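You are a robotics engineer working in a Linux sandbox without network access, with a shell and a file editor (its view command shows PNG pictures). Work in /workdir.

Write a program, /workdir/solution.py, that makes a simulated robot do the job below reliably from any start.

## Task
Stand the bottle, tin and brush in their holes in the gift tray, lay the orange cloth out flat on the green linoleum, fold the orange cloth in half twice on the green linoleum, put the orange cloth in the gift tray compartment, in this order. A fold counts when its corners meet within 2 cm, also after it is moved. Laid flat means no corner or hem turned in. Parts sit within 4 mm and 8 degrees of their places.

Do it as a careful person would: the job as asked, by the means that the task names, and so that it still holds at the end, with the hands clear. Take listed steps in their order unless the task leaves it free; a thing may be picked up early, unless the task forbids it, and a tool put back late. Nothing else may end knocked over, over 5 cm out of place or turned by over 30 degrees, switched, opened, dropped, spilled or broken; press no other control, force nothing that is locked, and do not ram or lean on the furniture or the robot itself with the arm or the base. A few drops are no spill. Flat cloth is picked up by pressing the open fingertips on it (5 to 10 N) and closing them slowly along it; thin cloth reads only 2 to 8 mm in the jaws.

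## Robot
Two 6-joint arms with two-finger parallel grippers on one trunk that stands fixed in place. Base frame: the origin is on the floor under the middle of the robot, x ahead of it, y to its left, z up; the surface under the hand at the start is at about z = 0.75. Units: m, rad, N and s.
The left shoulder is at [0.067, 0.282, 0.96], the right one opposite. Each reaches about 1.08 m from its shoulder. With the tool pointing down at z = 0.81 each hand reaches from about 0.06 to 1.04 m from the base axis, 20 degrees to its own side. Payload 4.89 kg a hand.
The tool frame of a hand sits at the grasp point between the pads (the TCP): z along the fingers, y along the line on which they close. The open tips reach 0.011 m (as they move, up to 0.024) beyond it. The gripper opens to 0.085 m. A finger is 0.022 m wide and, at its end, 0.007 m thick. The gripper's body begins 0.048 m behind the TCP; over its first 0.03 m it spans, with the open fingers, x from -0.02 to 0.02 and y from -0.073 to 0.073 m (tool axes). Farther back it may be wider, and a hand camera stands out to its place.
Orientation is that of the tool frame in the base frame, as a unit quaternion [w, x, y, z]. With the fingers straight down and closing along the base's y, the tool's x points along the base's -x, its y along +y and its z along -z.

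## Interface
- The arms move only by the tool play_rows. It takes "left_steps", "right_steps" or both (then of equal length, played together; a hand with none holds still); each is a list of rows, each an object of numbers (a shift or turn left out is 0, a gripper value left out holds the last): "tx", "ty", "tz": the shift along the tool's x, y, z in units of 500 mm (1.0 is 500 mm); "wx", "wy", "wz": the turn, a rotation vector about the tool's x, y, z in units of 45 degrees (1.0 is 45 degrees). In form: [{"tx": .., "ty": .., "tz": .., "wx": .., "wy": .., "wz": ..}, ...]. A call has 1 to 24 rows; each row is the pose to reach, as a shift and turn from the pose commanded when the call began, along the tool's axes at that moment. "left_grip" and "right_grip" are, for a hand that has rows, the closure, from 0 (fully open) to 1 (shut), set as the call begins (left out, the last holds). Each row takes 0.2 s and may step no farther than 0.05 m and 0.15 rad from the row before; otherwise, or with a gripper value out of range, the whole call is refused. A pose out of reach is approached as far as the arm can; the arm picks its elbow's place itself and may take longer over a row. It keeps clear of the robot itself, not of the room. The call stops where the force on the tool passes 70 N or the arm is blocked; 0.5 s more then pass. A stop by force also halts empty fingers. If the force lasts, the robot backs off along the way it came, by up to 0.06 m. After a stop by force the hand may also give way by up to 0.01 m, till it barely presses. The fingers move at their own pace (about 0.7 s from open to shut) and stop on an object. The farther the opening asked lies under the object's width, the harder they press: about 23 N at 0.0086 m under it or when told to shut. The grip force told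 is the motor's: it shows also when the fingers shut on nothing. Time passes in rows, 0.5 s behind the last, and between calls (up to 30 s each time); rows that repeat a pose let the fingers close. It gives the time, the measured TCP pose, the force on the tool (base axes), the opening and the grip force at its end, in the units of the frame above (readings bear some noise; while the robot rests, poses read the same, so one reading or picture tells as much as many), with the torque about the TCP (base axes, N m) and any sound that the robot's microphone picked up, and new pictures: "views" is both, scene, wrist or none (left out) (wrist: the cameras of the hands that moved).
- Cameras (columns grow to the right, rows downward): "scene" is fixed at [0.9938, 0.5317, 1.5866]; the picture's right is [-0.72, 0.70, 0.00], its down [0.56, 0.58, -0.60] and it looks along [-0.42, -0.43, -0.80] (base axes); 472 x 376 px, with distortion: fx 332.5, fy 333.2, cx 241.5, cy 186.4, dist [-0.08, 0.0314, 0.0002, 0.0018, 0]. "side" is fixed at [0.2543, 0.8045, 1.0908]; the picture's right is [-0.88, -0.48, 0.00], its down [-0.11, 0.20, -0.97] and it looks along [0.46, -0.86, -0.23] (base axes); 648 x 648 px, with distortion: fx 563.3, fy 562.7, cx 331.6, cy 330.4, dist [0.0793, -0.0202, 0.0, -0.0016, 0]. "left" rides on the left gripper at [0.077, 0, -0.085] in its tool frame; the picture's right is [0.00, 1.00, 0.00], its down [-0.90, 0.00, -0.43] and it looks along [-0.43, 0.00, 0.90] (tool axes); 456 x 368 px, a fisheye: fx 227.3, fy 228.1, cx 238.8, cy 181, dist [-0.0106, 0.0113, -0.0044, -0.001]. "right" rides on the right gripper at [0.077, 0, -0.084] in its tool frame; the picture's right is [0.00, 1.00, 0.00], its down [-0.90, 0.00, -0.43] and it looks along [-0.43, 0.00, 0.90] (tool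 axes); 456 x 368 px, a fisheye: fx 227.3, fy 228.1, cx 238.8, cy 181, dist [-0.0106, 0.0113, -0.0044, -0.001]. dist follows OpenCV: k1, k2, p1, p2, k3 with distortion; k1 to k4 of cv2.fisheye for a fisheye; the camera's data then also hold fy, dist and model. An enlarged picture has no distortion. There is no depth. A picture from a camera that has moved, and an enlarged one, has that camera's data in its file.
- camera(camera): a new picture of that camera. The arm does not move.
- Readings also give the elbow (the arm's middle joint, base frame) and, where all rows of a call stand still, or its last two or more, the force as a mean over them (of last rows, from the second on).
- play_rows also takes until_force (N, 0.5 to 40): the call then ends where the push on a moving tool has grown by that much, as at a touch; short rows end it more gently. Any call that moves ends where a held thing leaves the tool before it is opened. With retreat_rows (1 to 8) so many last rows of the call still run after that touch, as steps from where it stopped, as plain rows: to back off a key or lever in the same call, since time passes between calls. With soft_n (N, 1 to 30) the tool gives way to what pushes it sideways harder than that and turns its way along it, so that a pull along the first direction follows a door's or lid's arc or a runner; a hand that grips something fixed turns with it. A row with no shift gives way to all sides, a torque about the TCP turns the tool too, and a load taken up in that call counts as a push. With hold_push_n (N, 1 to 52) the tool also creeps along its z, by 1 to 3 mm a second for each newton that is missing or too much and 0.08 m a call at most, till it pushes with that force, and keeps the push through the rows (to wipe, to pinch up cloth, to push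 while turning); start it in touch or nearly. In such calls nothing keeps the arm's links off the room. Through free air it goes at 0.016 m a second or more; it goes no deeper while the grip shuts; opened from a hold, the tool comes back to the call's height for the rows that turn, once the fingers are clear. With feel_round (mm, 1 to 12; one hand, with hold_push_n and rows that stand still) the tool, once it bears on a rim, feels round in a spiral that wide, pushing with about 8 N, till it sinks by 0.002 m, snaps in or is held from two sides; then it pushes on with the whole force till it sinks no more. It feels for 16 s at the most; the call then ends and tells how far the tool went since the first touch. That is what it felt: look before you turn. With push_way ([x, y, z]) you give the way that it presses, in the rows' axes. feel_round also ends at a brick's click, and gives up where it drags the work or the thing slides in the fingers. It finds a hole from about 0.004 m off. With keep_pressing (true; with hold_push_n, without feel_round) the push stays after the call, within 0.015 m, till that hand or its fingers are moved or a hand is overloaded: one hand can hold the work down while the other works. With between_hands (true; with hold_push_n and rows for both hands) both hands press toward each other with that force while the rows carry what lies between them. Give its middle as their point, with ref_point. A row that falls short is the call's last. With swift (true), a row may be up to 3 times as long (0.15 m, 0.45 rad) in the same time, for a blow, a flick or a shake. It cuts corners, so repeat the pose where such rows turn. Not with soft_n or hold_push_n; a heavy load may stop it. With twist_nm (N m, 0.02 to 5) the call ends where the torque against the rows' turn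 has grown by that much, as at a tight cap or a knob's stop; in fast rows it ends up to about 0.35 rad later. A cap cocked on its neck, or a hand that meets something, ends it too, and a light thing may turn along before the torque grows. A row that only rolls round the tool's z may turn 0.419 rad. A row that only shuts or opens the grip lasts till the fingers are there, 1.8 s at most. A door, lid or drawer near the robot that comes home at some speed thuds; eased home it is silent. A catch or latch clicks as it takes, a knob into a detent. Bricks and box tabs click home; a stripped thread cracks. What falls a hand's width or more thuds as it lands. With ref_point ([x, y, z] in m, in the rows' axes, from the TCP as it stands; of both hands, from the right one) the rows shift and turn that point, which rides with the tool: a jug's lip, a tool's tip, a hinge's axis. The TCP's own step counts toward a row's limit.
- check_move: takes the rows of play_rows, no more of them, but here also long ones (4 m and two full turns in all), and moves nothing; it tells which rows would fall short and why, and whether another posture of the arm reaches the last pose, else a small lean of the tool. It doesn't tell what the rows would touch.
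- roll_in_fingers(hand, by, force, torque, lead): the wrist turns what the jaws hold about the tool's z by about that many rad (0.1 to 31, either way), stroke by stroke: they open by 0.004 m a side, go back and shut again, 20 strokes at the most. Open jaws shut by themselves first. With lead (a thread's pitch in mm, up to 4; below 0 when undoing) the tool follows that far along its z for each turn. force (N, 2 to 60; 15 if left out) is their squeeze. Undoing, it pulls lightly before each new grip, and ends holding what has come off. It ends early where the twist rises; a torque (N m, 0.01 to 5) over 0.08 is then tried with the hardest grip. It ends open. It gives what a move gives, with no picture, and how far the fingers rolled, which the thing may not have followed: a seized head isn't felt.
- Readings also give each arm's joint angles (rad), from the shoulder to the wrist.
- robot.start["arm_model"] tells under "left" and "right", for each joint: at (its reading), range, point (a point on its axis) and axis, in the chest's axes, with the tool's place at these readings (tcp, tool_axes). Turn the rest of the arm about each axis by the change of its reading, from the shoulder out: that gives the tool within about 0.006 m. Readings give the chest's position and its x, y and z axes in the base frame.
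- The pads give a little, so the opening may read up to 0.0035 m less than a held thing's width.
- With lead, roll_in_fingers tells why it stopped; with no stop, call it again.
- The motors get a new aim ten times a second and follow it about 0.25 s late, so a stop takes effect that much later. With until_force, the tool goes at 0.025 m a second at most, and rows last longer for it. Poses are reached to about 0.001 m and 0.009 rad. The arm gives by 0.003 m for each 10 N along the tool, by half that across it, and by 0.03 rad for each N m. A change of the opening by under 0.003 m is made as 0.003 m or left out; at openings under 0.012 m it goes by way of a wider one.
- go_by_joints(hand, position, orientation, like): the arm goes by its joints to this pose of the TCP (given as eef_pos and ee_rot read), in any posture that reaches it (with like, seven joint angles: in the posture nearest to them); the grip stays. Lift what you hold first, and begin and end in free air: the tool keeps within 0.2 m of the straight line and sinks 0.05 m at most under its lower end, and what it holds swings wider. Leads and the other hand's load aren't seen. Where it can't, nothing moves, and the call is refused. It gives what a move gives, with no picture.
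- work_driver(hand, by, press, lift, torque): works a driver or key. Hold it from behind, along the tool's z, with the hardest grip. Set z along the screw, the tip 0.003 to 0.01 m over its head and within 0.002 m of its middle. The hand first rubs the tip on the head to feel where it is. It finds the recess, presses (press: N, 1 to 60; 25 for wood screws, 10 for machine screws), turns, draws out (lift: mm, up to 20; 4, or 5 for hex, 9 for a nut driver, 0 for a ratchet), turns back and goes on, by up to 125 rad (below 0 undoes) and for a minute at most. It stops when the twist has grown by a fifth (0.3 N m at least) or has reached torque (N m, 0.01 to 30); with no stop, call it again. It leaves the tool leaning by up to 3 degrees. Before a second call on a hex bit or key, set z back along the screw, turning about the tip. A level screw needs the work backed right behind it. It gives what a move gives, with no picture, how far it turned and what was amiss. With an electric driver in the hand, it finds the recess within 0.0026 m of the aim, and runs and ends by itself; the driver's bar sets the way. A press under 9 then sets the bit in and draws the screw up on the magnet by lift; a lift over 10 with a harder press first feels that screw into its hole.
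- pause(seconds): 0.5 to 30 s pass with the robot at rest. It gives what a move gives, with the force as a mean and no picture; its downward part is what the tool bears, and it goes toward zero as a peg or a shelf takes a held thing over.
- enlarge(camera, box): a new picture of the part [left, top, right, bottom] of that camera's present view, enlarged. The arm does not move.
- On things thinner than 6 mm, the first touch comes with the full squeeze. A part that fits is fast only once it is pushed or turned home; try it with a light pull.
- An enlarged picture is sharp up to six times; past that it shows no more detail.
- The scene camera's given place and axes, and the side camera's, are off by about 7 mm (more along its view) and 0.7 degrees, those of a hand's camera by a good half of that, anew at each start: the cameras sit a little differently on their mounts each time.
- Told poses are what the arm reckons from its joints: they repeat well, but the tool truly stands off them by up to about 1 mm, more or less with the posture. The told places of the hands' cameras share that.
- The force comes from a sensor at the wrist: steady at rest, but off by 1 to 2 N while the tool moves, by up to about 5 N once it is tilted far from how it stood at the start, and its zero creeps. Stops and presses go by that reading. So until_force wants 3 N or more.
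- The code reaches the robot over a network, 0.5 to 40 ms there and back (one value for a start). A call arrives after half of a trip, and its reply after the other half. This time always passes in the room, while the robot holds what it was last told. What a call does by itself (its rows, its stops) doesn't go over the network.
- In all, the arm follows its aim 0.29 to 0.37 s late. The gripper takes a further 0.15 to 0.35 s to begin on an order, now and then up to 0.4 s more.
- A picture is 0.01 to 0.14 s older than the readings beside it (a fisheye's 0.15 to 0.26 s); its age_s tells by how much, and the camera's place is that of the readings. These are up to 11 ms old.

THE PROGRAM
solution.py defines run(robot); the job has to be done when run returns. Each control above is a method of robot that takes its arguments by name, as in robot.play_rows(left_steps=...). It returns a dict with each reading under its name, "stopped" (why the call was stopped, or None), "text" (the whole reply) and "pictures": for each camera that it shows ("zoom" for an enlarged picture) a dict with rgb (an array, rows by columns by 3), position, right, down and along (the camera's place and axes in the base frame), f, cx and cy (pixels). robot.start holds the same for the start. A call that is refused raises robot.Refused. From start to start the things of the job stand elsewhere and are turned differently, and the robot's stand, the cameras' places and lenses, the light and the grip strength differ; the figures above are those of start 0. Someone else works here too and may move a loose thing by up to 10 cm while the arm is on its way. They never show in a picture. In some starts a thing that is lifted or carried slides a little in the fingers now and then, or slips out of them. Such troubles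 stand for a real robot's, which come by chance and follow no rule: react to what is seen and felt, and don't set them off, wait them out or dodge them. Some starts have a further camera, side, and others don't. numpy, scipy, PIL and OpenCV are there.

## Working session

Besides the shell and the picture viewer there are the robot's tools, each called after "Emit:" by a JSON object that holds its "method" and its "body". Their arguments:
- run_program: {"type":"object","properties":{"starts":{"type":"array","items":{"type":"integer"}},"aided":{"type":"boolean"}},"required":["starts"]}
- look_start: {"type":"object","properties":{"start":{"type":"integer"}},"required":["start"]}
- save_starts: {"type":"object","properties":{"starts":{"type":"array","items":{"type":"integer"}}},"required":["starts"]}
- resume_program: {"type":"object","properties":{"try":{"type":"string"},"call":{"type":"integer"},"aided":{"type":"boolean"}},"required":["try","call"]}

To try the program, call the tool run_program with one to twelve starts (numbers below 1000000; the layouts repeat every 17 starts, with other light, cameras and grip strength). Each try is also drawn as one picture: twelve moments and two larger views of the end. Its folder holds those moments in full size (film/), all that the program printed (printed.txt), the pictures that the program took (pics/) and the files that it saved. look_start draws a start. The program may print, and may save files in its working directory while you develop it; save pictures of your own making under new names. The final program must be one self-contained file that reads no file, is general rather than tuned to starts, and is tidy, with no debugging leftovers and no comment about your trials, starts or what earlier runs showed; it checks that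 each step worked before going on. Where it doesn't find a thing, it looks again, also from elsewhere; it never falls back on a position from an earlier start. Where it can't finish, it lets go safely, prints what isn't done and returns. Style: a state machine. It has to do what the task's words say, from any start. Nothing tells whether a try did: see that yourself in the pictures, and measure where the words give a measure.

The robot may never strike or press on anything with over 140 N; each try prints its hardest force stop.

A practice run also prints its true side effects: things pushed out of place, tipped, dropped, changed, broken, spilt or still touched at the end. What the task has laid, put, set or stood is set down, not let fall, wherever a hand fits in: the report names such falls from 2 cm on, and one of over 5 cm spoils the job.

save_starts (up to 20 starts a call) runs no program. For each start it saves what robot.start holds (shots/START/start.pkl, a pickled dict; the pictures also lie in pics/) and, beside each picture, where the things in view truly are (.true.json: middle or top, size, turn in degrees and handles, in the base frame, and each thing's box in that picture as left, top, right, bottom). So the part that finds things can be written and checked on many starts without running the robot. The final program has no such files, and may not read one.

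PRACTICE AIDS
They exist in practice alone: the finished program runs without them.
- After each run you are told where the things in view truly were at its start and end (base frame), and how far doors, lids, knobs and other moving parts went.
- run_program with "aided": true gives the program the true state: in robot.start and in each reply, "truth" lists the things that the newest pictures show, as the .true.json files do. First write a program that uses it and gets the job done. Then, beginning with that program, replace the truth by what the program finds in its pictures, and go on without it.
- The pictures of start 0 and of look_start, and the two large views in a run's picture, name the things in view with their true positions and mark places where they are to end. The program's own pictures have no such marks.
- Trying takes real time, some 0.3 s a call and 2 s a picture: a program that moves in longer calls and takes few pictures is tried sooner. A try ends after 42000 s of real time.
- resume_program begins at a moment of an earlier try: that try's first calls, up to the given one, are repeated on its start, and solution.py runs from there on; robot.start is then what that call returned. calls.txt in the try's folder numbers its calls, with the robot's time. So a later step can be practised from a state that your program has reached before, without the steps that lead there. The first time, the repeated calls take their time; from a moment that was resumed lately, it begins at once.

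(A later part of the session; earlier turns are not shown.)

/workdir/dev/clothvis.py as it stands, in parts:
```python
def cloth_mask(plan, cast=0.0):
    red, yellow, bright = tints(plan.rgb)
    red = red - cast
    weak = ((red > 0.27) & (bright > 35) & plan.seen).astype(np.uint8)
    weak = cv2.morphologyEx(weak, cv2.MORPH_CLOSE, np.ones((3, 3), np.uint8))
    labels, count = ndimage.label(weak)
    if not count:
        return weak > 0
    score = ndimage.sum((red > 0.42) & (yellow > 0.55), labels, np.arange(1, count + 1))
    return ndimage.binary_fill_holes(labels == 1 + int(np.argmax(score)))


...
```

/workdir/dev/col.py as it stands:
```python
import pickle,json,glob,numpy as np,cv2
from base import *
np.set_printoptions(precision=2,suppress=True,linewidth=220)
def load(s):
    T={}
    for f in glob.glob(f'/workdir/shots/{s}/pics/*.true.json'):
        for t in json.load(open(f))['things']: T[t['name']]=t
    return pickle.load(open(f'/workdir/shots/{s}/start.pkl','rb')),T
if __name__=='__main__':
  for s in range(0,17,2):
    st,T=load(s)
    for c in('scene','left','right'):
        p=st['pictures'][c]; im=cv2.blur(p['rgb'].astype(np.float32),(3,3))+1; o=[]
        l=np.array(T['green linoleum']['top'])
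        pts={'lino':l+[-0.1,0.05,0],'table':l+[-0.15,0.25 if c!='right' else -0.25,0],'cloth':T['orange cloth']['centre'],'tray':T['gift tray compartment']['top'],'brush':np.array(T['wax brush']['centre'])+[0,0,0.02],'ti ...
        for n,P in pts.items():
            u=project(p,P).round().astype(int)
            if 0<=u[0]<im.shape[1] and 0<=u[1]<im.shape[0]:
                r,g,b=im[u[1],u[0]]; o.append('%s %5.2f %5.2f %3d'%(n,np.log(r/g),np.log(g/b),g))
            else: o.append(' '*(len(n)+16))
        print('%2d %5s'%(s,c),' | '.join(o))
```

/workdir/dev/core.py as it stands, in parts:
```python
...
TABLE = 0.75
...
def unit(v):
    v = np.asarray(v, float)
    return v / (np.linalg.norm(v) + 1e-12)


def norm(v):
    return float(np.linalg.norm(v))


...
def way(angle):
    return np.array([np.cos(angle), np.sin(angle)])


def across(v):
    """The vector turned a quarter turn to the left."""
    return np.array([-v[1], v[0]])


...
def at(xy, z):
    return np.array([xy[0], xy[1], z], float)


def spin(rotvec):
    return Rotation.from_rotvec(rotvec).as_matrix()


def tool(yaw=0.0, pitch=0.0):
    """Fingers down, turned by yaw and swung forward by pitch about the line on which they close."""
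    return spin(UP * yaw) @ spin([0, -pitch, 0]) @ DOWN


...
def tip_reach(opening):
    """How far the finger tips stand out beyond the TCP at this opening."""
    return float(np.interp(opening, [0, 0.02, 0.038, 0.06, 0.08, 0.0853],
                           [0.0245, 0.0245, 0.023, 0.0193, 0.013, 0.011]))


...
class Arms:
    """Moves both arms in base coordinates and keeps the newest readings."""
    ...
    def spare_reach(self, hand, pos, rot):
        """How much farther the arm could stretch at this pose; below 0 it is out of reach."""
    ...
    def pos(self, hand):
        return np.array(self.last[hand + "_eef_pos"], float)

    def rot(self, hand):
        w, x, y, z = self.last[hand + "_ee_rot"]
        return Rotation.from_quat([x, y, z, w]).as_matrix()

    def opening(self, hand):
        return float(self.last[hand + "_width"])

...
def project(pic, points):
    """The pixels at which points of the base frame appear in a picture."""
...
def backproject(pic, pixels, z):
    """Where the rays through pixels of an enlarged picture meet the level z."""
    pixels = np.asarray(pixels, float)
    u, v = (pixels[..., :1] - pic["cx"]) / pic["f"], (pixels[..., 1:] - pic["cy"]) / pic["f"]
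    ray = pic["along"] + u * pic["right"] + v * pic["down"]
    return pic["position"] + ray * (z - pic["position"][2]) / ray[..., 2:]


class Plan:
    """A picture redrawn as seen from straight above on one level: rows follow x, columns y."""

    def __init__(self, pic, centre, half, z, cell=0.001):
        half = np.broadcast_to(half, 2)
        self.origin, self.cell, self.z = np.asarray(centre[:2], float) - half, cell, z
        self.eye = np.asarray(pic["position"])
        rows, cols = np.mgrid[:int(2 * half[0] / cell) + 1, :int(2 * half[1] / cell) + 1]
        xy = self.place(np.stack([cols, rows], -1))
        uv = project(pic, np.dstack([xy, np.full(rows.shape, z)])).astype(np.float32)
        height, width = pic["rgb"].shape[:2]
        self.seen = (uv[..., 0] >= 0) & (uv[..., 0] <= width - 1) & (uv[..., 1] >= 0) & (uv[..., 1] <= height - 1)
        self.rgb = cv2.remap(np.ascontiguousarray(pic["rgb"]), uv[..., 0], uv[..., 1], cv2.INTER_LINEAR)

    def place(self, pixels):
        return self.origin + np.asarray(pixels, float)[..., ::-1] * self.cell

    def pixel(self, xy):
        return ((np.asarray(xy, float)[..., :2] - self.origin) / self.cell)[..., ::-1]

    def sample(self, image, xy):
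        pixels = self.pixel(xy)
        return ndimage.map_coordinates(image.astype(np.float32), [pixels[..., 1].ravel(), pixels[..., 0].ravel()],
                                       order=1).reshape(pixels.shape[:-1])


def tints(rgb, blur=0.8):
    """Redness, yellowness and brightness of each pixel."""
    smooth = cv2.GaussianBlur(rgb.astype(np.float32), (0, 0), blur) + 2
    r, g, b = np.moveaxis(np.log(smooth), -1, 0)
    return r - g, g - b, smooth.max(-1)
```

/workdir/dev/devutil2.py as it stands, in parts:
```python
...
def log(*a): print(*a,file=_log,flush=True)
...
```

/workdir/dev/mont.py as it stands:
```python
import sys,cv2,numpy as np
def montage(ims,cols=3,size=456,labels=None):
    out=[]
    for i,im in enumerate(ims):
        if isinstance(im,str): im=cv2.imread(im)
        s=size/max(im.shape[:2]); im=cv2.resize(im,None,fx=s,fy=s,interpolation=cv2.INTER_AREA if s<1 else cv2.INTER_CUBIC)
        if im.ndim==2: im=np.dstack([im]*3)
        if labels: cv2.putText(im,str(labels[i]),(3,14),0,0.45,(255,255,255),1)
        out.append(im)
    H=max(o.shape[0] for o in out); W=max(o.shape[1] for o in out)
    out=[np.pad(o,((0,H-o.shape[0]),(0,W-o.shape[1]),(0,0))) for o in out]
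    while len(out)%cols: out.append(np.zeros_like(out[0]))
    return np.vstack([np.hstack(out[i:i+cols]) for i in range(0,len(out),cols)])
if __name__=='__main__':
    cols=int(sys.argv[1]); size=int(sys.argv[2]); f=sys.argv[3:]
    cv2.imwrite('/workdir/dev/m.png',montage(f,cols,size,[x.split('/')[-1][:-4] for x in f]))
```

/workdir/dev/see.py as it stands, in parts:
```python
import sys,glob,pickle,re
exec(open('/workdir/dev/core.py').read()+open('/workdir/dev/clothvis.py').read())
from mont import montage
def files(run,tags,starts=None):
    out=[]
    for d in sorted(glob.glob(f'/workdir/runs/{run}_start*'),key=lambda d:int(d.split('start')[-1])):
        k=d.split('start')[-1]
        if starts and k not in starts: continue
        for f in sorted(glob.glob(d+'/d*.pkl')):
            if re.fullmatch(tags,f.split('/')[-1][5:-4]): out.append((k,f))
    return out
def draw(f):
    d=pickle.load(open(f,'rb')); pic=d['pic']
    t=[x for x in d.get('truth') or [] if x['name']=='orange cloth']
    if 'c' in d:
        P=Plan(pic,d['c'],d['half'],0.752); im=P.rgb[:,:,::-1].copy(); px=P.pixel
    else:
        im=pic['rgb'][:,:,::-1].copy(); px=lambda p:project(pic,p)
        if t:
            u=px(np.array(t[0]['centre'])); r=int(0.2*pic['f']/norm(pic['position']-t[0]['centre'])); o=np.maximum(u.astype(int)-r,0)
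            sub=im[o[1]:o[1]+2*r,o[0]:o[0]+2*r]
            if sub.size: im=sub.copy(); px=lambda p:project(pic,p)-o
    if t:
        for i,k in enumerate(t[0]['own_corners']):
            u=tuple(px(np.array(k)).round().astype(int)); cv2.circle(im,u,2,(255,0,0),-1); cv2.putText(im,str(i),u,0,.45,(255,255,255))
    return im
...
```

View /workdir/dev/m.png

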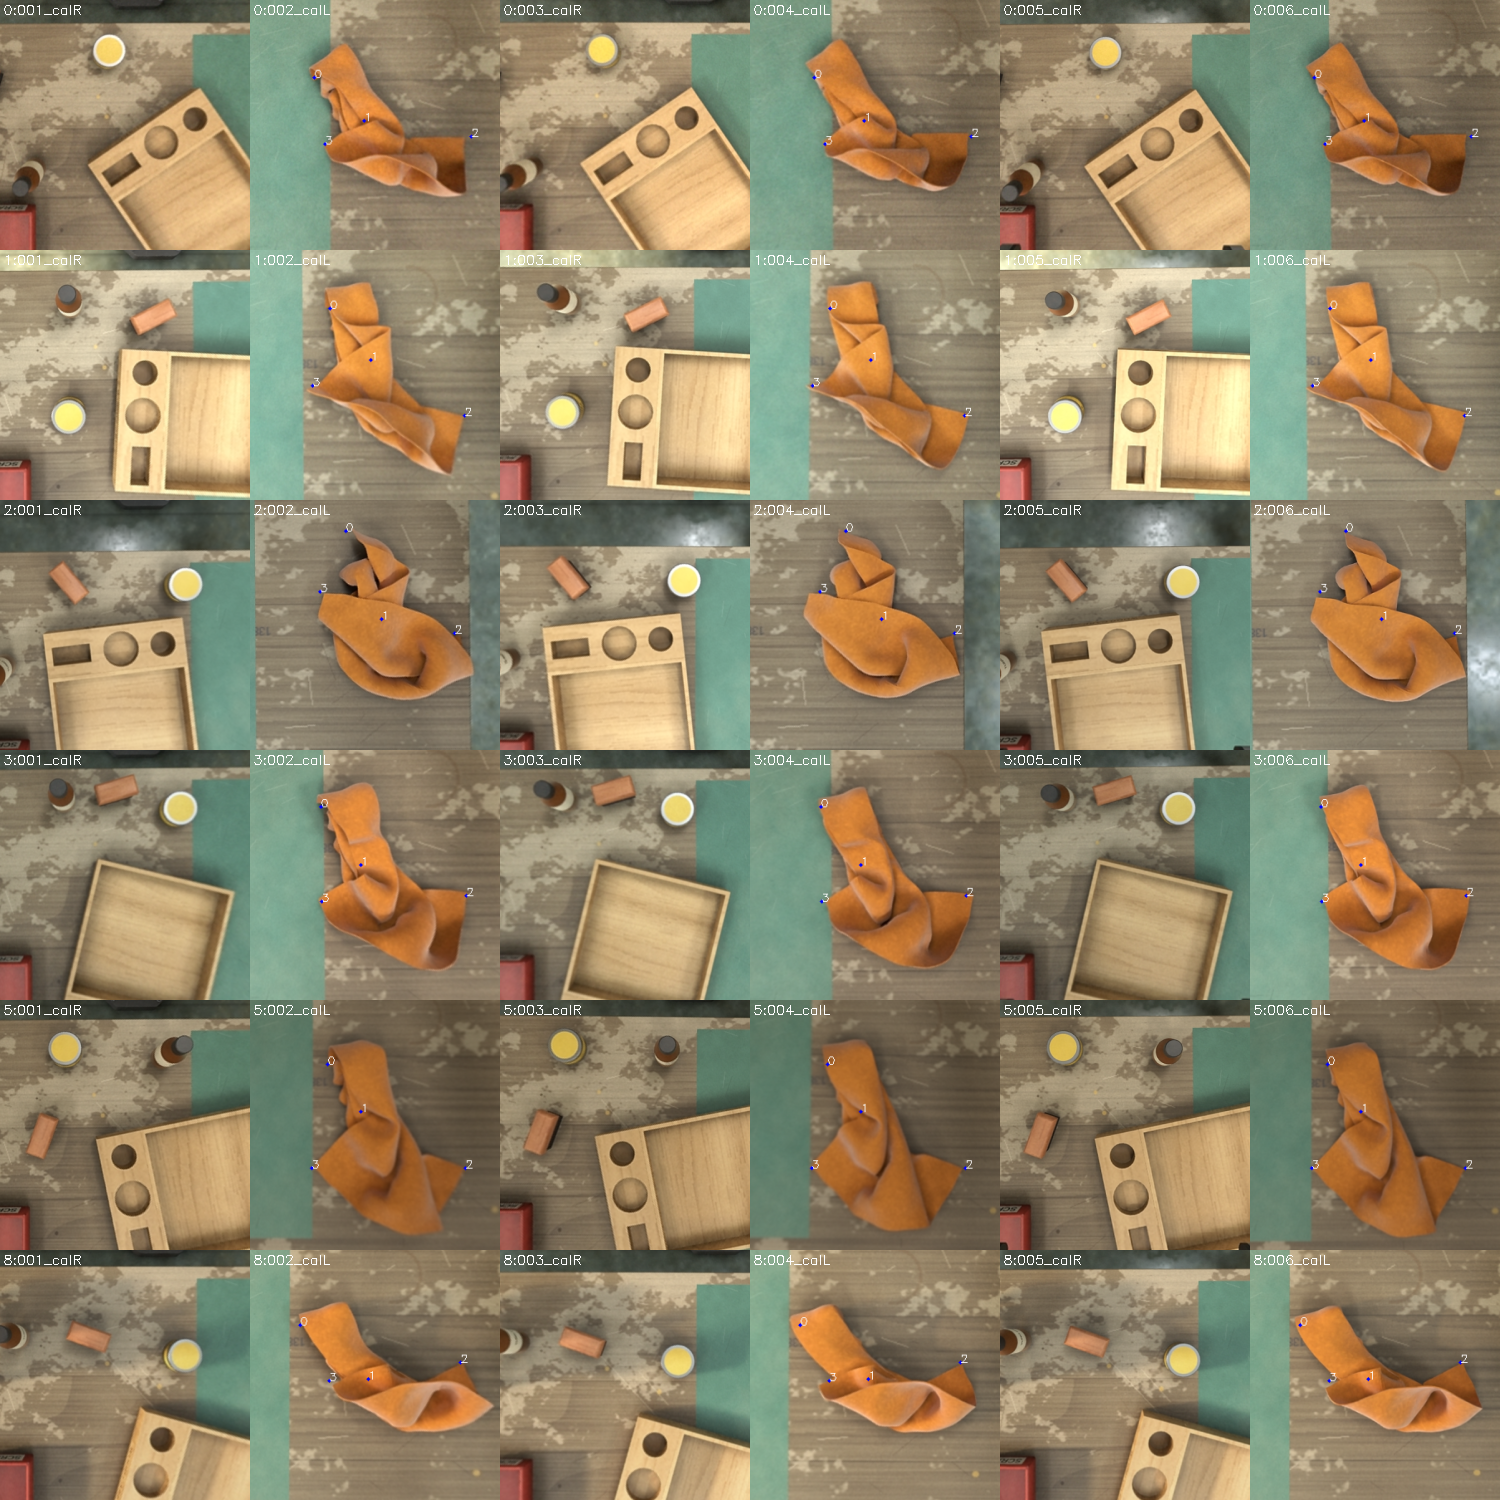

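```bash
cd /workdir/dev; export PYTHONPATH=$PYTHONPATH:/workdir/dev:/workdir; cat > calib.py <<'E'


# ---------------------------------------------------------------- hand cameras

AXES = ("right", "down", "along")


def remounted(pic, fix):
    """The picture with its camera shifted by fix[:3] and turned by fix[3:], both in the axes of its tool."""
    turn = pic["tool"] @ spin(fix[3:]) @ pic["tool"].T
    return dict(pic, position=pic["position"] + pic["tool"] @ fix[:3], **{a: turn @ pic[a] for a in AXES})


def table_matches(one, other, centre, half):
    """Pairs of pixels at which two pictures show the same mark on the table."""
    plans = [Plan(pic, centre, half, TABLE) for pic in (one, other)]
    greys = [cv2.cvtColor(plan.rgb, cv2.COLOR_RGB2GRAY).astype(np.float32) for plan in plans]
    greys = [cv2.GaussianBlur(g, (0, 0), 0.8) - cv2.GaussianBlur(g, (0, 0), 5) for g in greys]
    size, roam = 12, 20
    usable = (tints(plans[0].rgb)[0] < 0.4) & (plans[0].rgb.max(-1) > 60) & plans[0].seen & plans[1].seen
    usable = ndimage.minimum_filter(usable, 2 * size + 5)
    usable[:size + roam] = usable[-size - roam:] = usable[:, :size + roam] = usable[:, -size - roam:] = False
    marks = cv2.goodFeaturesToTrack(greys[0], 150, 0.005, 10, mask=usable.astype(np.uint8), blockSize=15)
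    pairs = []
    for col, row in ([] if marks is None else marks[:, 0].astype(int)):
        cut = lambda image, r: image[row - r:row + r + 1, col - r:col + r + 1]
        score = cv2.matchTemplate(cut(greys[1], size + roam), cut(greys[0], size), cv2.TM_CCOEFF_NORMED)
        i, j = np.unravel_index(np.argmax(score), score.shape)
        if score[i, j] > 0.8 and 0 < min(i, j) and max(i, j) < 2 * roam:
            shift = np.array([j + crest(score[i, j - 1:j + 2]), i + crest(score[i - 1:i + 2, j])]) - roam
            pairs.append([project(pic, at(plans[0].place(np.array([col, row]) + d), TABLE))
                          for pic, d in ((one, 0), (other, shift))])
    return np.array(pairs).reshape(-1, 2, 2)


def crest(three):
    """Where a parabola through three values has its top, counted from the middle one."""
    return 0.5 * (three[0] - three[2]) / (three[0] - 2 * three[1] + three[2] - 1e-9)


def mount_error(pics, centre, half):
    """How a hand's camera is off its told place, from pictures of the same piece of table at several turns."""
    links = [(a, b, table_matches(a, b, centre, half)) for i, a in enumerate(pics) for b in pics[:i]]
    spread = np.array([0.003] * 3 + [0.006] * 3)

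    def gaps(fix):
        return np.vstack([backproject(remounted(a, fix), pairs[:, 0], TABLE)[:, :2]
                          - backproject(remounted(b, fix), pairs[:, 1], TABLE)[:, :2] for a, b, pairs in links])

    def solve(guess, scale):
        for _ in range(4):
            weight = 1 / (1 + np.sum(gaps(guess) ** 2, 1, keepdims=True) / scale ** 2)
            guess = least_squares(lambda fix: np.r_[(gaps(fix) * weight).ravel() / 0.001, fix / spread],
                                  guess, x_scale=spread, max_nfev=3).x
        return guess

    fix = np.zeros(6)
    if len(gaps(fix)) < 30:
        return fix, 0
    for scale in (0.01, 0.004, 0.002, 0.001):
        fix = solve(fix, scale)
    return fix, int(np.sum(np.linalg.norm(gaps(fix), axis=1) < 0.001))
E
cat > t3.py <<'E'
from see import *
import time
exec(open('calib.py').read())
np.set_printoptions(precision=1,suppress=True,linewidth=200)
FIX={}
for tag in('calR','calL'):
  for k in map(str,range(12)):
    D=[pickle.load(open(f,'rb')) for _,f in files('007',tag,[k])]
    pics=[dict(d['pic'],tool=d['rot']) for d in D]
    t=time.time(); fix,n=mount_error(pics,D[0]['c'],0.22); FIX[tag,k]=fix
    out=[]
    if tag=='calR':
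        tin=[x for x in D[0]['truth'] if x['name']=='beeswax tin']
        for p in pics:
            for f in(fix*0,fix):
                if not tin: continue
                c=np.array(tin[0]['centre']); P=Plan(remounted(p,f),c,0.035,0.78,0.0005); r,y,b=tints(P.rgb)
                m=y>(np.median(y[60:80,60:80])+0.15)/2; l,_=ndimage.label(m); m=l==l[70,70]
                out.append((P.place(np.array(ndimage.center_of_mass(m))[::-1])-c[:2])*1000)
    print(tag,k,n,fix*1000,'%.1fs'%(time.time()-t),'raw',np.array(out[0::2]).ravel(),'fixed',np.array(out[1::2]).ravel())
pickle.dump(FIX,open('fix007.pkl','wb'))
E
python3 t3.py
```

```text
calR 0 186 [-0.9  1.  -0.5 -0.1  6.6  2. ] 0.9s raw [ 4.4  1.9  2.7 -0.4  4.8  0.7] fixed [2.8 1.5 2.5 1.7 3.2 1.7]
calR 1 122 [ 2.5  3.8  4.1  1.6 -7.3 -2.8] 0.6s raw [ 5.2 -1.3 -1.  -2.2  2.8 -2.6] fixed [1.5 1.1 1.6 0.6 2.2 1.7]
calR 2 104 [-2.6  4.5  1.2 -1.5 -5.1 -1.4] 0.5s raw [-0.5 -4.3 -6.6  3.  -6.5 -3.2] fixed [-2.5  1.8  0.2  1.8 -2.2  1.6]
calR 3 222 [-4.8  3.4 -0.9  8.1  4.5 -2.6] 0.5s raw [-2.5 -1.1 -1.6  4.1 -4.8  1.3] fixed [-1.6  1.6 -0.   1.6 -1.9  1.8]
calR 4 142 [ 1.5  1.5  2.6  2.5 -1.5 -0.5] 0.5s raw [0.5 2.9 0.4 0.2 0.6 1.1] fixed [-0.6  1.5  0.4  1.4 -0.6  1.4]
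calR 5 96 [-4.3  0.1  0.4 -6.6  0.5 -0.7] 0.5s raw [-1.1 -5.2 -6.5  2.9 -5.1 -3.3] fixed [-0.8 -0.4 -1.6  1.3 -0.8 -0.5]
calR 6 291 [ 0.5  0.3  0.2 -5.8 -0.   3. ] 0.6s raw [ 2.4 -1.1 -1.6 -1.9  0.6 -2.3] fixed [ 0.4 -0.2  0.1 -0.1  0.2  0. ]
calR 7 111 [-1.7 -1.   3.7  1.3 -9.   1.6] 0.5s raw [-4.2 -2.2 -1.   5.2 -3.8  1.9] fixed [ 0.  -0.2  0.8 -0.3  1.2 -0.5]
calR 8 322 [ 0.2 -1.7  1.7  7.6 -0.2  5.4] 1.2s raw [-2.6  5.1  5.9  3.5  1.5  7.3] fixed [1.7 1.7 2.  1.  1.6 2. ]
calR 9 155 [-3.2 -1.   1.8 -5.   3.1  0.9] 1.2s raw [ 1.7 -1.9 -2.5 -0.3  0.8 -1.6] fixed [ 2.4  0.9 -0.6  0.8  2.8  0.7]
calR 10 335 [ 1.5  5.3  0.3  1.3  1.8 -2.8] 1.3s raw [ 6.5  0.1 -1.4 -3.7  3.  -4. ] fixed [1.1 0.6 1.6 0.4 0.8 0.7]
calR 11 129 [-2.3  3.8  0.3  8.9 10.  -0.9] 0.5s raw [ 0.2  2.1  3.1 -0.2  1.1  1. ] fixed [-0.7  0.8  2.5  1.3 -0.2  1.5]
calL 0 225 [  5.7   3.  -11.4  -0.5 -12.3  -1.4] 0.6s raw [] fixed []
calL 1 213 [-6.8  3.8  7.5  8.2  1.2 -1.9] 0.7s raw [] fixed []
calL 2 250 [ 5.1  1.7 -1.   3.7  0.8 -0.4] 0.6s raw [] fixed []
calL 3 401 [-5.5 -1.5  7.8  0.9 -3.3 -0.3] 0.6s raw [] fixed []
calL 4 131 [-1.  -3.8  2.9 -3.2 -5.2  0.9] 0.5s raw [] fixed []
calL 5 153 [ -2.7  -4.3  -3.2 -13.9  11.6   1.8] 0.5s raw [] fixed []
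calL 6 339 [-6.5  4.3 -4.7  3.7  4.5 -0.3] 0.5s raw [] fixed []
calL 7 329 [ 2.2  0.7 -2.3 -5.2  3.9  1.9] 0.5s raw [] fixed []
calL 8 263 [ 0.6 -0.1 -1.3  2.   0.7 -2.4] 0.5s raw [] fixed []
calL 9 133 [-0.9 -0.4  2.  -1.  -1.2 -1.1] 0.5s raw [] fixed []
calL 10 271 [ 6.4 -2.4 -6.1  2.1 -2.4 -3.1] 0.5s raw [] fixed []
calL 11 100 [-0.3  1.   8.8 -2.4  1.2  0.1] 0.5s raw [] fixed []
```

```bash
cd /workdir/dev; export PYTHONPATH=$PYTHONPATH:/workdir/dev:/workdir; cat > t4.py <<'E'
from see import *
exec(open('calib.py').read())
np.set_printoptions(precision=2,suppress=True,linewidth=200)
FIX=pickle.load(open('fix007.pkl','rb'))
ims=[];lab=[]
for k in map(str,range(12)):
    D=[pickle.load(open(f,'rb')) for _,f in files('007','calR',[k])]
    for d in D[:3:2]:
        pic=remounted(dict(d['pic'],tool=d['rot']),FIX['calR',k]); T={t['name']:t for t in d['truth']}
        f=np.dstack(tints(pic['rgb'],0.5)); f[...,2]=np.log(f[...,2])
        P=Plan(pic,d['c'],0.2,0.75); g=np.dstack(tints(P.rgb)); g[...,2]=np.log(g[...,2]); ref=np.median(g[P.seen],0)
        def c(p):
            u=project(pic,p).round().astype(int)
            return f[u[1],u[0]]-ref if 0<=u[0]<f.shape[1] and 0<=u[1]<f.shape[0] else np.zeros(3)
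        o=[k,ref]
        if 'oil bottle' in T:
            b=np.array(T['oil bottle']['centre'][:2]); e=unit(pic['position'][:2]-b)
            o+=['cap',c(at(b,.839)),'sh',c(at(b+e*.015,.812)),'lab',c(at(b+e*.0175,.783))]
            ims.append(Plan(pic,b,0.05,0.839,0.0005).rgb[...,::-1]); lab.append(k)
        for n,z in(('beeswax tin',.78),('wax brush',.79)):
            if n in T: o+=[n[-5:],c(at(T[n]['centre'],z))]
        print(*o)
cv2.imwrite('m.png',montage(ims,8,180,lab))
E
python3 t4.py
```

```text
0 [0.15 0.23 5.03] cap [-0.11 -0.17 -0.58] sh [ 0.37  0.44 -0.62] lab [-0.04  0.02  0.11] x tin [0.01 0.43 0.5 ] brush [0.28 0.21 0.18]
0 [0.15 0.24 5.03] cap [-0.1  -0.18 -0.41] sh [ 0.39  0.59 -0.65] lab [-0.05  0.03  0.12] x tin [0.02 0.5  0.5 ] brush [0.3  0.15 0.21]
1 [0.09 0.2  5.19] cap [-0.08 -0.16 -0.46] sh [ 0.34  0.32 -0.33] lab [-0.04 -0.05  0.3 ] x tin [-0.07  0.43  0.36] brush [0.24 0.13 0.29]
1 [0.09 0.19 5.26] cap [-0.06 -0.14 -0.55] sh [ 0.36  0.36 -0.41] lab [-0.02 -0.03  0.19] x tin [-0.09  0.33  0.29] brush [0.24 0.11 0.28]
2 [0.08 0.18 4.99] cap [-0.08 -0.14 -0.62] sh [ 0.42  0.52 -0.65] lab [-0.02  0.02  0.07] x tin [0.02 0.44 0.51] brush [0.25 0.12 0.33]
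2 [0.08 0.18 4.96] cap [-0.07 -0.17 -0.55] sh [ 0.43  0.55 -0.62] lab [-0.03  0.    0.08] x tin [0.02 0.45 0.5 ] brush [0.25 0.16 0.31]
3 [0.09 0.19 4.94] cap [-0.1  -0.15 -0.57] sh [ 0.37  0.36 -0.36] lab [-0.03 -0.03  0.27] x tin [0.01 0.44 0.51] brush [0.25 0.15 0.3 ]
3 [0.09 0.19 4.88] cap [-0.09 -0.14 -0.63] sh [ 0.4  0.5 -0.4] lab [-0.04 -0.01  0.16] x tin [0.01 0.46 0.49] brush [0.27 0.17 0.28]
4 [0.07 0.16 4.98] cap [-0.08 -0.14 -0.59] sh [ 0.36  0.41 -0.5 ] lab [-0.03  0.    0.  ] x tin [0.01 0.45 0.49] brush [0.24 0.13 0.28]
4 [0.07 0.17 4.91] cap [-0.08 -0.15 -0.46] sh [ 0.37  0.46 -0.53] lab [-0.04 -0.    0.06] x tin [0.02 0.52 0.51] brush [0.23 0.12 0.31]
5 [0.13 0.23 4.91] cap [-0.09 -0.19 -0.27] sh [ 0.41  0.48 -0.36] lab [-0.05 -0.04  0.32] x tin [0.03 0.53 0.49] brush [0.21 0.1  0.34]
5 [0.13 0.23 4.92] cap [-0.11 -0.16 -0.32] sh [ 0.34  0.38 -0.34] lab [ 0.12  0.17 -0.31] x tin [0.02 0.57 0.49] brush [0.23 0.12 0.31]
6 [0.11 0.22 4.71] cap [-0.07 -0.14 -0.6 ] sh [ 0.39  0.44 -0.39] lab [-0.01 -0.01  0.19] x tin [0.04 0.57 0.57] brush [0.29 0.17 0.33]
6 [0.11 0.22 4.75] cap [-0.13 -0.09 -0.62] sh [ 0.44  0.49 -0.42] lab [-0.04 -0.    0.18] x tin [0.05 0.57 0.54] brush [0.28 0.16 0.32]
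7 [0.12 0.18 5.  ] cap [-0.08 -0.15 -0.62] sh [ 0.37  0.37 -0.28] lab [-0.01  0.01  0.14] x tin [0.03 0.5  0.52] brush [0.22 0.09 0.34]
7 [0.12 0.19 4.95] cap [-0.09 -0.14 -0.64] sh [ 0.41  0.47 -0.36] lab [-0.06 -0.02  0.32] x tin [0.02 0.52 0.51] brush [0.21 0.08 0.35]
8 [0.11 0.2  4.95] cap [-0.06 -0.1  -0.6 ] sh [ 0.4  0.5 -0.5] lab [-0.05 -0.03  0.12] x tin [0.01 0.46 0.47] brush [0.25 0.13 0.35]
8 [0.11 0.21 5.  ] cap [-0.06 -0.11 -0.53] sh [ 0.42  0.58 -0.54] lab [-0.05 -0.03  0.1 ] x tin [0.01 0.47 0.47] brush [0.23 0.12 0.38]
9 [0.09 0.15 4.84] cap [-0.07 -0.17 -0.53] sh [ 0.35  0.34 -0.35] lab [-0.01 -0.01  0.27] x tin [0.06 0.63 0.32] brush [0.24 0.11 0.39]
9 [0.09 0.15 4.9 ] cap [-0.08 -0.16 -0.54] sh [ 0.36  0.4  -0.5 ] lab [-0.04  0.03  0.05] x tin [0.07 0.63 0.31] brush [0.25 0.13 0.35]
10 [0.11 0.2  5.04] cap [-0.08 -0.14 -0.46] sh [ 0.2   0.24 -0.51] lab [ 0.01  0.03 -0.05] x tin [0.01 0.43 0.5 ] brush [0.23 0.12 0.34]
10 [0.12 0.21 4.89] cap [-0.08 -0.14 -0.55] sh [ 0.33  0.4  -0.47] lab [0.   0.05 0.02] x tin [0.03 0.47 0.52] brush [0.25 0.14 0.32]
11 [0.06 0.13 4.96] cap [-0.09 -0.14 -0.7 ] sh [ 0.42  0.48 -0.44] lab [-0.03 -0.01  0.24] x tin [0.02 0.46 0.47] brush [0.25 0.15 0.27]
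11 [0.06 0.13 4.98] cap [-0.09 -0.15 -0.67] sh [ 0.41  0.46 -0.52] lab [-0.05 -0.01  0.16] x tin [0.02 0.47 0.47] brush [0.25 0.12 0.26]
```

View /workdir/dev/m.png

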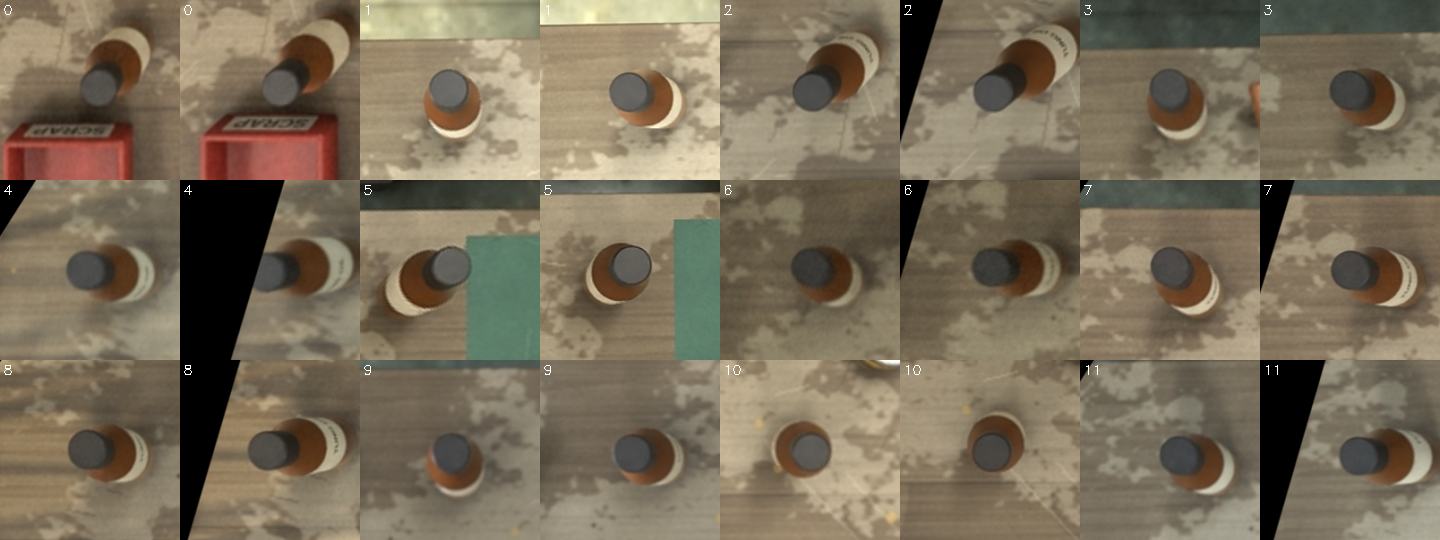

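```bash
cd /workdir/dev; export PYTHONPATH=$PYTHONPATH:/workdir/dev:/workdir; cat > t5.py <<'E'
from see import *
from col import load
exec(open('core.py').read())
np.set_printoptions(precision=3,suppress=True,linewidth=200)
class R: pass
for k in range(17):
    st,T=load(k); r=R(); r.start=st; A=Arms(r); l=np.array(T['green linoleum']['top'][:2])
    rel=lambda n:(np.array(T[n]['centre'][:2])-l) if n in T else None
    t=T['oak gift tray']; c=np.array(t['centre'][:2]); u=way(np.radians(t['yaw'])); v=across(u)
    H=[c+u*a-v*0.099 for a in(-0.068,-0.0075,0.066)]
    print(k,l,'chair',rel('doll chair'),T.get('doll chair',{}).get('yaw'),'scrap',rel('scrap tray'),'tray',rel('oak gift tray'),t['yaw'],'spare',np.array([A.spare_reach('right',at(h,0.85),tool()) for h in H]),'parts',*[rel(n) for n in('oil bottle','beeswax tin','wax brush')],'cloth',rel('orange cloth'))
print(set(n for k in range(17) for n in load(k)[1]))
E
python3 t5.py
```

```text
0 [0.74 0.12] chair [-0.07 -0.66] -90.0 scrap [ 0.17 -0.49] tray [ 0.069 -0.201] -56.0 spare [0.2   0.192 0.175] parts [ 0.028 -0.449] [-0.158 -0.33 ] [-0.104 -0.52 ] cloth [0.022 0.242]
1 [0.74 0.02] chair [-0.07 -0.66] -90.0 scrap [ 0.17 -0.49] tray [ 0.027 -0.179] -3.0 spare [0.26  0.202 0.132] parts [-0.151 -0.384] [ 0.014 -0.387] [-0.13  -0.263] cloth [0.01  0.271]
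2 [0.79 0.07] chair [-0.07 -0.66] -90.0 scrap None tray [ 0.042 -0.304] -84.0 spare [0.206 0.218 0.226] parts [-0.03  -0.486] [-0.153 -0.21 ] [-0.157 -0.382] cloth [-0.008  0.34 ]
3 [0.74 0.12] chair [-0.07 -0.66] -90.0 scrap None tray [ 0.091 -0.275] 76.0 spare [ 0.048  0.02  -0.018] parts [-0.156 -0.394] [-0.14  -0.221] [-0.167 -0.315] cloth [0.025 0.247]
4 [0.74 0.02] chair [-0.07 -0.66] -90.0 scrap [ 0.17 -0.49] tray [ 0.135 -0.215] -82.0 spare [0.155 0.167 0.175] parts [-0.094 -0.492] [-0.088 -0.255] [ 0.033 -0.48 ] cloth [0.019 0.253]
5 [0.74 0.12] chair [-0.07 -0.66] -90.0 scrap None tray [ 0.052 -0.19 ] 11.0 spare [0.191 0.131 0.058] parts [-0.146 -0.238] [-0.156 -0.389] [-0.028 -0.422] cloth [0.05  0.268]
6 [0.74 0.12] chair [-0.07 -0.66] -90.0 scrap [ 0.17 -0.49] tray [ 0.141 -0.236] -87.0 spare [0.109 0.132 0.154] parts [-0.118 -0.441] [-0.073 -0.279] [-0.142 -0.36 ] cloth [-0.01   0.238]
7 [0.74 0.12] chair [-0.07 -0.66] -90.0 scrap None tray [ 0.108 -0.21 ] -27.0 spare [0.181 0.14  0.087] parts [-0.145 -0.436] [-0.099 -0.201] [-0.149 -0.281] cloth [-0.026  0.287]
8 [0.74 0.02] chair [-0.07 -0.66] -90.0 scrap None tray [ 0.148 -0.174] -15.0 spare [0.155 0.102 0.036] parts [-0.097 -0.47 ] [-0.069 -0.22 ] [-0.096 -0.361] cloth [0.036 0.295]
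9 [0.74 0.02] chair [-0.07 -0.66] -90.0 scrap None tray [ 0.135 -0.22 ] -110.0 spare [0.106 0.146 0.19 ] parts [-0.13  -0.385] [-0.121 -0.505] [-0.078 -0.23 ] cloth [0.064 0.273]
10 [0.74 0.02] chair [-0.07 -0.66] -90.0 scrap None tray [ 0.188 -0.292] 85.0 spare [-0.047 -0.058 -0.077] parts [-0.072 -0.32 ] [-0.152 -0.255] [-0.148 -0.436] cloth [-0.022  0.349]
11 [0.74 0.02] chair [-0.07 -0.66] -90.0 scrap None tray [ 0.081 -0.23 ] 11.0 spare [0.195 0.135 0.062] parts [-0.126 -0.461] [-0.159 -0.244] [-0.092 -0.353] cloth [-0.06  0.29]
12 [0.79 0.07] chair [-0.07 -0.66] -90.0 scrap None tray [ 0.08  -0.208] -101.0 spare [0.102 0.138 0.177] parts [-0.137 -0.387] [-0.131 -0.217] [-0.133 -0.289] cloth [0.05  0.298]
13 [0.74 0.07] chair [-0.07 -0.66] -90.0 scrap [ 0.17 -0.49] tray [ 0.054 -0.314] -91.0 spare [0.233 0.253 0.271] parts [ 0.017 -0.508] [-0.166 -0.202] [-0.149 -0.358] cloth [-0.056  0.29 ]
14 [ 0.74 -0.08] chair [-0.07 -0.66] -90.0 scrap [ 0.17 -0.49] tray [ 0.049 -0.259] -106.0 spare [0.24  0.268 0.297] parts [-0.161 -0.481] [-0.173 -0.266] [-0.079 -0.45 ] cloth [-0.007  0.289]
15 [0.79 0.02] chair [-0.07 -0.66] -90.0 scrap None tray [ 0.097 -0.184] -60.0 spare [0.16  0.148 0.127] parts [-0.13  -0.474] [-0.155 -0.228] [-0.176 -0.333] cloth [-0.016  0.273]
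16 [ 0.74 -0.08] chair [-0.07 -0.66] -90.0 scrap None tray [ 0.136 -0.223] -119.0 spare [0.121 0.163 0.21 ] parts [-0.03  -0.459] [-0.108 -0.303] [-0.117 -0.388] cloth [-0.02   0.278]
{'green linoleum', 'chair spindle', 'beeswax tin', 'oil bottle', 'doll chair', 'orange cloth', 'wax brush', 'walnut finial', 'scrap tray', 'oak gift tray', 'crest rail', 'gift tray compartment'}
```

```bash
cd /workdir/dev; export PYTHONPATH=$PYTHONPATH:/workdir/dev:/workdir; python3 - <<'E'
from see import *
from col import load
ims=[]
for k in (0,4,10,13,14,16):
    st,T=load(k); ims.append(st['pictures']['right']['rgb'][...,::-1].copy())
ims.append(cv2.imread('../runs/002_start0/pics/004_right.png'));ims.append(cv2.imread('../runs/002_start0/pics/006_right.png'));ims.append(cv2.imread('../runs/002_start0/pics/001_left.png'))
cv2.imwrite('m.png',montage(ims,3,456))
print({a:b for a,b in st['pictures']['right'].items() if a!='rgb'})
E
```

```text
{'position': array([ 0.54, -0.37,  1.12]), 'right': array([-0.,  1., -0.]), 'down': array([0.9 , 0.  , 0.43]), 'along': array([ 0.43, -0.  , -0.9 ]), 'f': 227.3, 'cx': 238.8, 'cy': 181.0, 'fy': 228.1, 'dist': array([-0.01,  0.01, -0.  , -0.  ]), 'model': 'fisheye', 'age_s': 0.189}
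```

View /workdir/dev/m.png

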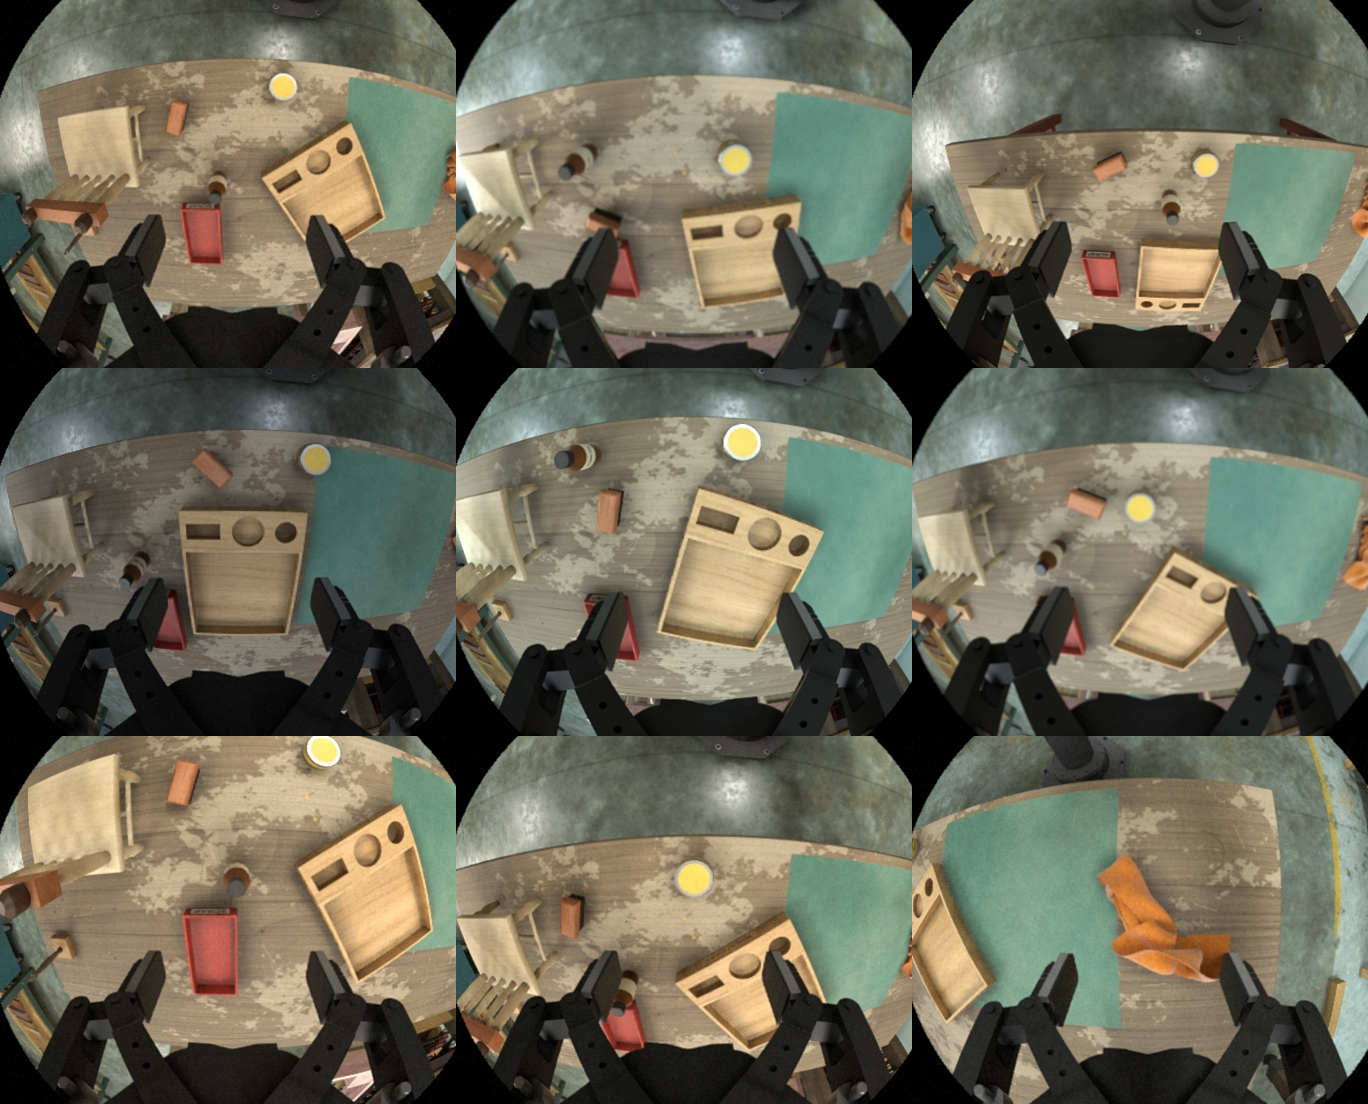

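```bash
cd /workdir/dev; export PYTHONPATH=$PYTHONPATH:/workdir/dev:/workdir; python3 - <<'E'
import re
s=open('core.py').read()
i=s.index('class Plan:')
s=s[:i]+'''class Plan:
    """A picture redrawn as seen from straight above on one level: rows follow x, columns y."""

    def __init__(self, pic, centre, half, z, cell=0.001):
        half = np.broadcast_to(half, 2)
        self.origin, self.cell, self.z = np.asarray(centre[:2], float) - half, cell, z
        self.eye = np.asarray(pic["position"])
        rows, cols = np.mgrid[:int(2 * half[0] / cell) + 1, :int(2 * half[1] / cell) + 1]
        self.xy = self.place(np.stack([cols, rows], -1))
        self.uv = project(pic, np.dstack([self.xy, np.full(rows.shape, z)])).astype(np.float32)
        self.rgb = self.redraw(pic["rgb"])
        self.seen = self.redraw(pic.get("free", np.ones(pic["rgb"].shape[:2])).astype(np.float32)) > 0.99

    def redraw(self, image):
        return cv2.remap(np.ascontiguousarray(image), self.uv[..., 0], self.uv[..., 1], cv2.INTER_LINEAR)

    def place(self, pixels):
        return self.origin + np.asarray(pixels, float)[..., ::-1] * self.cell

    def pixel(self, xy):
        return ((np.asarray(xy, float)[..., :2] - self.origin) / self.cell)[..., ::-1]

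    def sample(self, image, xy):
        pixels = self.pixel(xy)
        return ndimage.map_coordinates(image.astype(np.float32), [pixels[..., 1].ravel(), pixels[..., 0].ravel()],
                                       order=1).reshape(pixels.shape[:-1])


def tints(rgb, blur=0.8):
    """Redness, yellowness and brightness of each pixel."""
    smooth = cv2.GaussianBlur(rgb.astype(np.float32), (0, 0), blur) + 2
    r, g, b = np.moveaxis(np.log(smooth), -1, 0)
    return np.dstack([r - g, g - b, np.log(smooth.max(-1))])


def free_view(pic, pos, rot, opening):
    """The pixels of a hand's picture that its own gripper does not cover."""
    free = np.ones(pic["rgb"].shape[:2], np.uint8)
    w, tip = opening / 2, tip_reach(opening)
    boxes = [((-0.0125, 0.0125), (w - 0.0015, w + 0.009), (tip - 0.04, tip + 0.0015)),
             ((-0.0125, 0.0125), (w, w + 0.016), (tip - 0.04, tip - 0.012)),
             ((-0.02, 0.02), (w - 0.004, w + 0.032), (tip - 0.06, tip - 0.034)),
             ((-0.02, 0.023), (0.3 * w, 0.075), (-0.08, tip - 0.052)),
             ((-0.02, 0.036), (0, 0.04), (-0.08, -0.046))]
    for x, y, z in boxes:
        grid = np.stack(np.meshgrid(*[np.linspace(*span, 3) for span in (x, y, z)]), -1).reshape(-1, 3)
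        for side in (1, -1):
            pixels = np.clip(project(pic, pos + (grid * [1, side, 1]) @ rot.T), -2e4, 2e4)
            cv2.fillConvexPoly(free, cv2.convexHull(pixels.astype(np.int32)), 0)
    return (free > 0) & (cv2.blur(pic["rgb"].max(-1), (3, 3)) > 6)
'''
open('core.py','w').write(s)
s=open('calib.py').read().replace("tints(plans[0].rgb)[0]","tints(plans[0].rgb)[..., 0]"); open('calib.py','w').write(s)
s=open('clothvis.py').read().replace("= tints(plan.rgb)","= np.moveaxis(tints(plan.rgb), -1, 0)").replace("bright > 35","bright > 3.5"); open('clothvis.py','w').write(s)
E
cat > t6.py <<'E'
from see import *
from col import load
exec(open('core.py').read())
np.set_printoptions(precision=2,suppress=True,linewidth=220)
class R: pass
ims=[]
for k in range(17):
    st,T=load(k); r=R(); r.start=st; A=Arms(r); pic=st['pictures']['right']; l=np.array(T['green linoleum']['top'])
    pic['free']=free_view(pic,A.pos('right'),A.rot('right'),A.opening('right'))
    if k<2:
        im=pic['rgb'].copy(); im[~pic['free'],0]+=80; ims.append(im[...,::-1].copy())
    f=tints(pic['rgb'],0.5); P=Plan(pic,l[:2]+[0,-0.35],0.17,0.75,0.002); ref=np.median(P.redraw(f)[P.seen],0)
    def c(p):
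        u=project(pic,p).round().astype(int)
        return np.median(f[u[1]-1:u[1]+2,u[0]-1:u[0]+2].reshape(-1,3),0)-ref if 1<=u[0]<f.shape[1]-1 and 1<=u[1]<f.shape[0]-1 and pic['free'][u[1],u[0]] else np.zeros(3)
    print(k,ref,'seat',c(l+[-0.08,-0.63,0.091]),'rail',c(l+[-0.02,-0.62,0.22]),'scrap',c(l+[0.13,-0.49,0.005]),'lino',c(l+[-0.12,0,0]),'tray',c(np.array(T['gift tray compartment']['top'])))
for k,f in files('008','gapleft|afterleft')[:2]:
    d=pickle.load(open(f,'rb'))
    if 'pos' in d:
        pic=d['pic']; fr=free_view(pic,d['pos'],d['rot'],0.045); im=pic['rgb'].copy(); im[~fr,2]+=80; ims.append(im[...,::-1].copy())
cv2.imwrite('m.png',montage(ims,3,456))
E
python3 t6.py
```

```text
0 [0.15 0.23 5.06] seat [-0.02  0.04  0.22] rail [0.16 0.02 0.09] scrap [ 0.51 -0.12  0.17] lino [-0.4  -0.05  0.01] tray [0.05 0.11 0.42]
1 [0.1  0.18 5.12] seat [-0.01  0.05  0.33] rail [0. 0. 0.] scrap [ 0.49 -0.12  0.2 ] lino [-0.39 -0.05  0.04] tray [0.04 0.12 0.39]
2 [0.13 0.27 5.1 ] seat [-0.06 -0.05  0.19] rail [0. 0. 0.] scrap [0. 0. 0.] lino [-0.42 -0.14 -0.14] tray [-0.01  0.01  0.36]
3 [0.09 0.19 5.05] seat [-0.02  0.02  0.22] rail [0. 0. 0.] scrap [0. 0. 0.] lino [-0.39 -0.06 -0.01] tray [0.04 0.09 0.37]
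4 [0.08 0.17 4.97] seat [-0.01  0.05  0.33] rail [ 0.31  0.23 -0.2 ] scrap [0. 0. 0.] lino [-0.41 -0.05  0.05] tray [0. 0. 0.]
5 [0.13 0.23 5.03] seat [-0.01  0.04  0.22] rail [0. 0. 0.] scrap [0. 0. 0.] lino [-0.39 -0.06  0.02] tray [0. 0. 0.]
6 [0.11 0.22 4.88] seat [-0.02  0.05  0.25] rail [ 0.32  0.25 -0.51] scrap [ 0.5  -0.12  0.27] lino [-0.41 -0.03  0.01] tray [0. 0. 0.]
7 [0.12 0.19 4.92] seat [-0.03  0.04  0.3 ] rail [ 0.31  0.27 -0.42] scrap [0. 0. 0.] lino [-0.41 -0.05  0.07] tray [0.05 0.08 0.48]
8 [0.13 0.22 5.04] seat [-0.01  0.05  0.3 ] rail [ 0.33  0.27 -0.39] scrap [0. 0. 0.] lino [-0.43 -0.08 -0.07] tray [0. 0. 0.]
9 [0.09 0.15 4.91] seat [-0.03 -0.02  0.36] rail [ 0.32  0.26 -0.28] scrap [0. 0. 0.] lino [-0.42 -0.03  0.  ] tray [0. 0. 0.]
10 [0.12 0.2  5.06] seat [-0.01  0.06  0.21] rail [0. 0. 0.] scrap [0. 0. 0.] lino [-0.38 -0.06  0.01] tray [0. 0. 0.]
11 [0.06 0.12 4.95] seat [-0.02  0.05  0.16] rail [0. 0. 0.] scrap [ 0.49 -0.11  0.19] lino [-0.4  -0.05  0.07] tray [0. 0. 0.]
12 [0.1  0.24 5.11] seat [-0.02  0.01  0.29] rail [0. 0. 0.] scrap [0. 0. 0.] lino [-0.35 -0.06  0.09] tray [0. 0. 0.]
13 [0.14 0.23 4.72] seat [-0.07 -0.06  0.16] rail [ 0.1  -0.06 -0.28] scrap [0. 0. 0.] lino [-0.47 -0.15 -0.09] tray [0.01 0.01 0.39]
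14 [0.07 0.19 5.08] seat [-0.04  0.01  0.05] rail [0. 0. 0.] scrap [0. 0. 0.] lino [-0.42 -0.08  0.01] tray [0.04 0.08 0.38]
15 [0.13 0.2  4.95] seat [-0.03  0.04  0.24] rail [0. 0. 0.] scrap [ 0.49 -0.11  0.18] lino [-0.4  -0.04 -0.03] tray [0.05 0.09 0.48]
16 [0.07 0.16 5.  ] seat [-0.01  0.04  0.19] rail [ 0.3   0.22 -0.25] scrap [0. 0. 0.] lino [-0.4  -0.06  0.1 ] tray [0.06 0.1  0.47]
```

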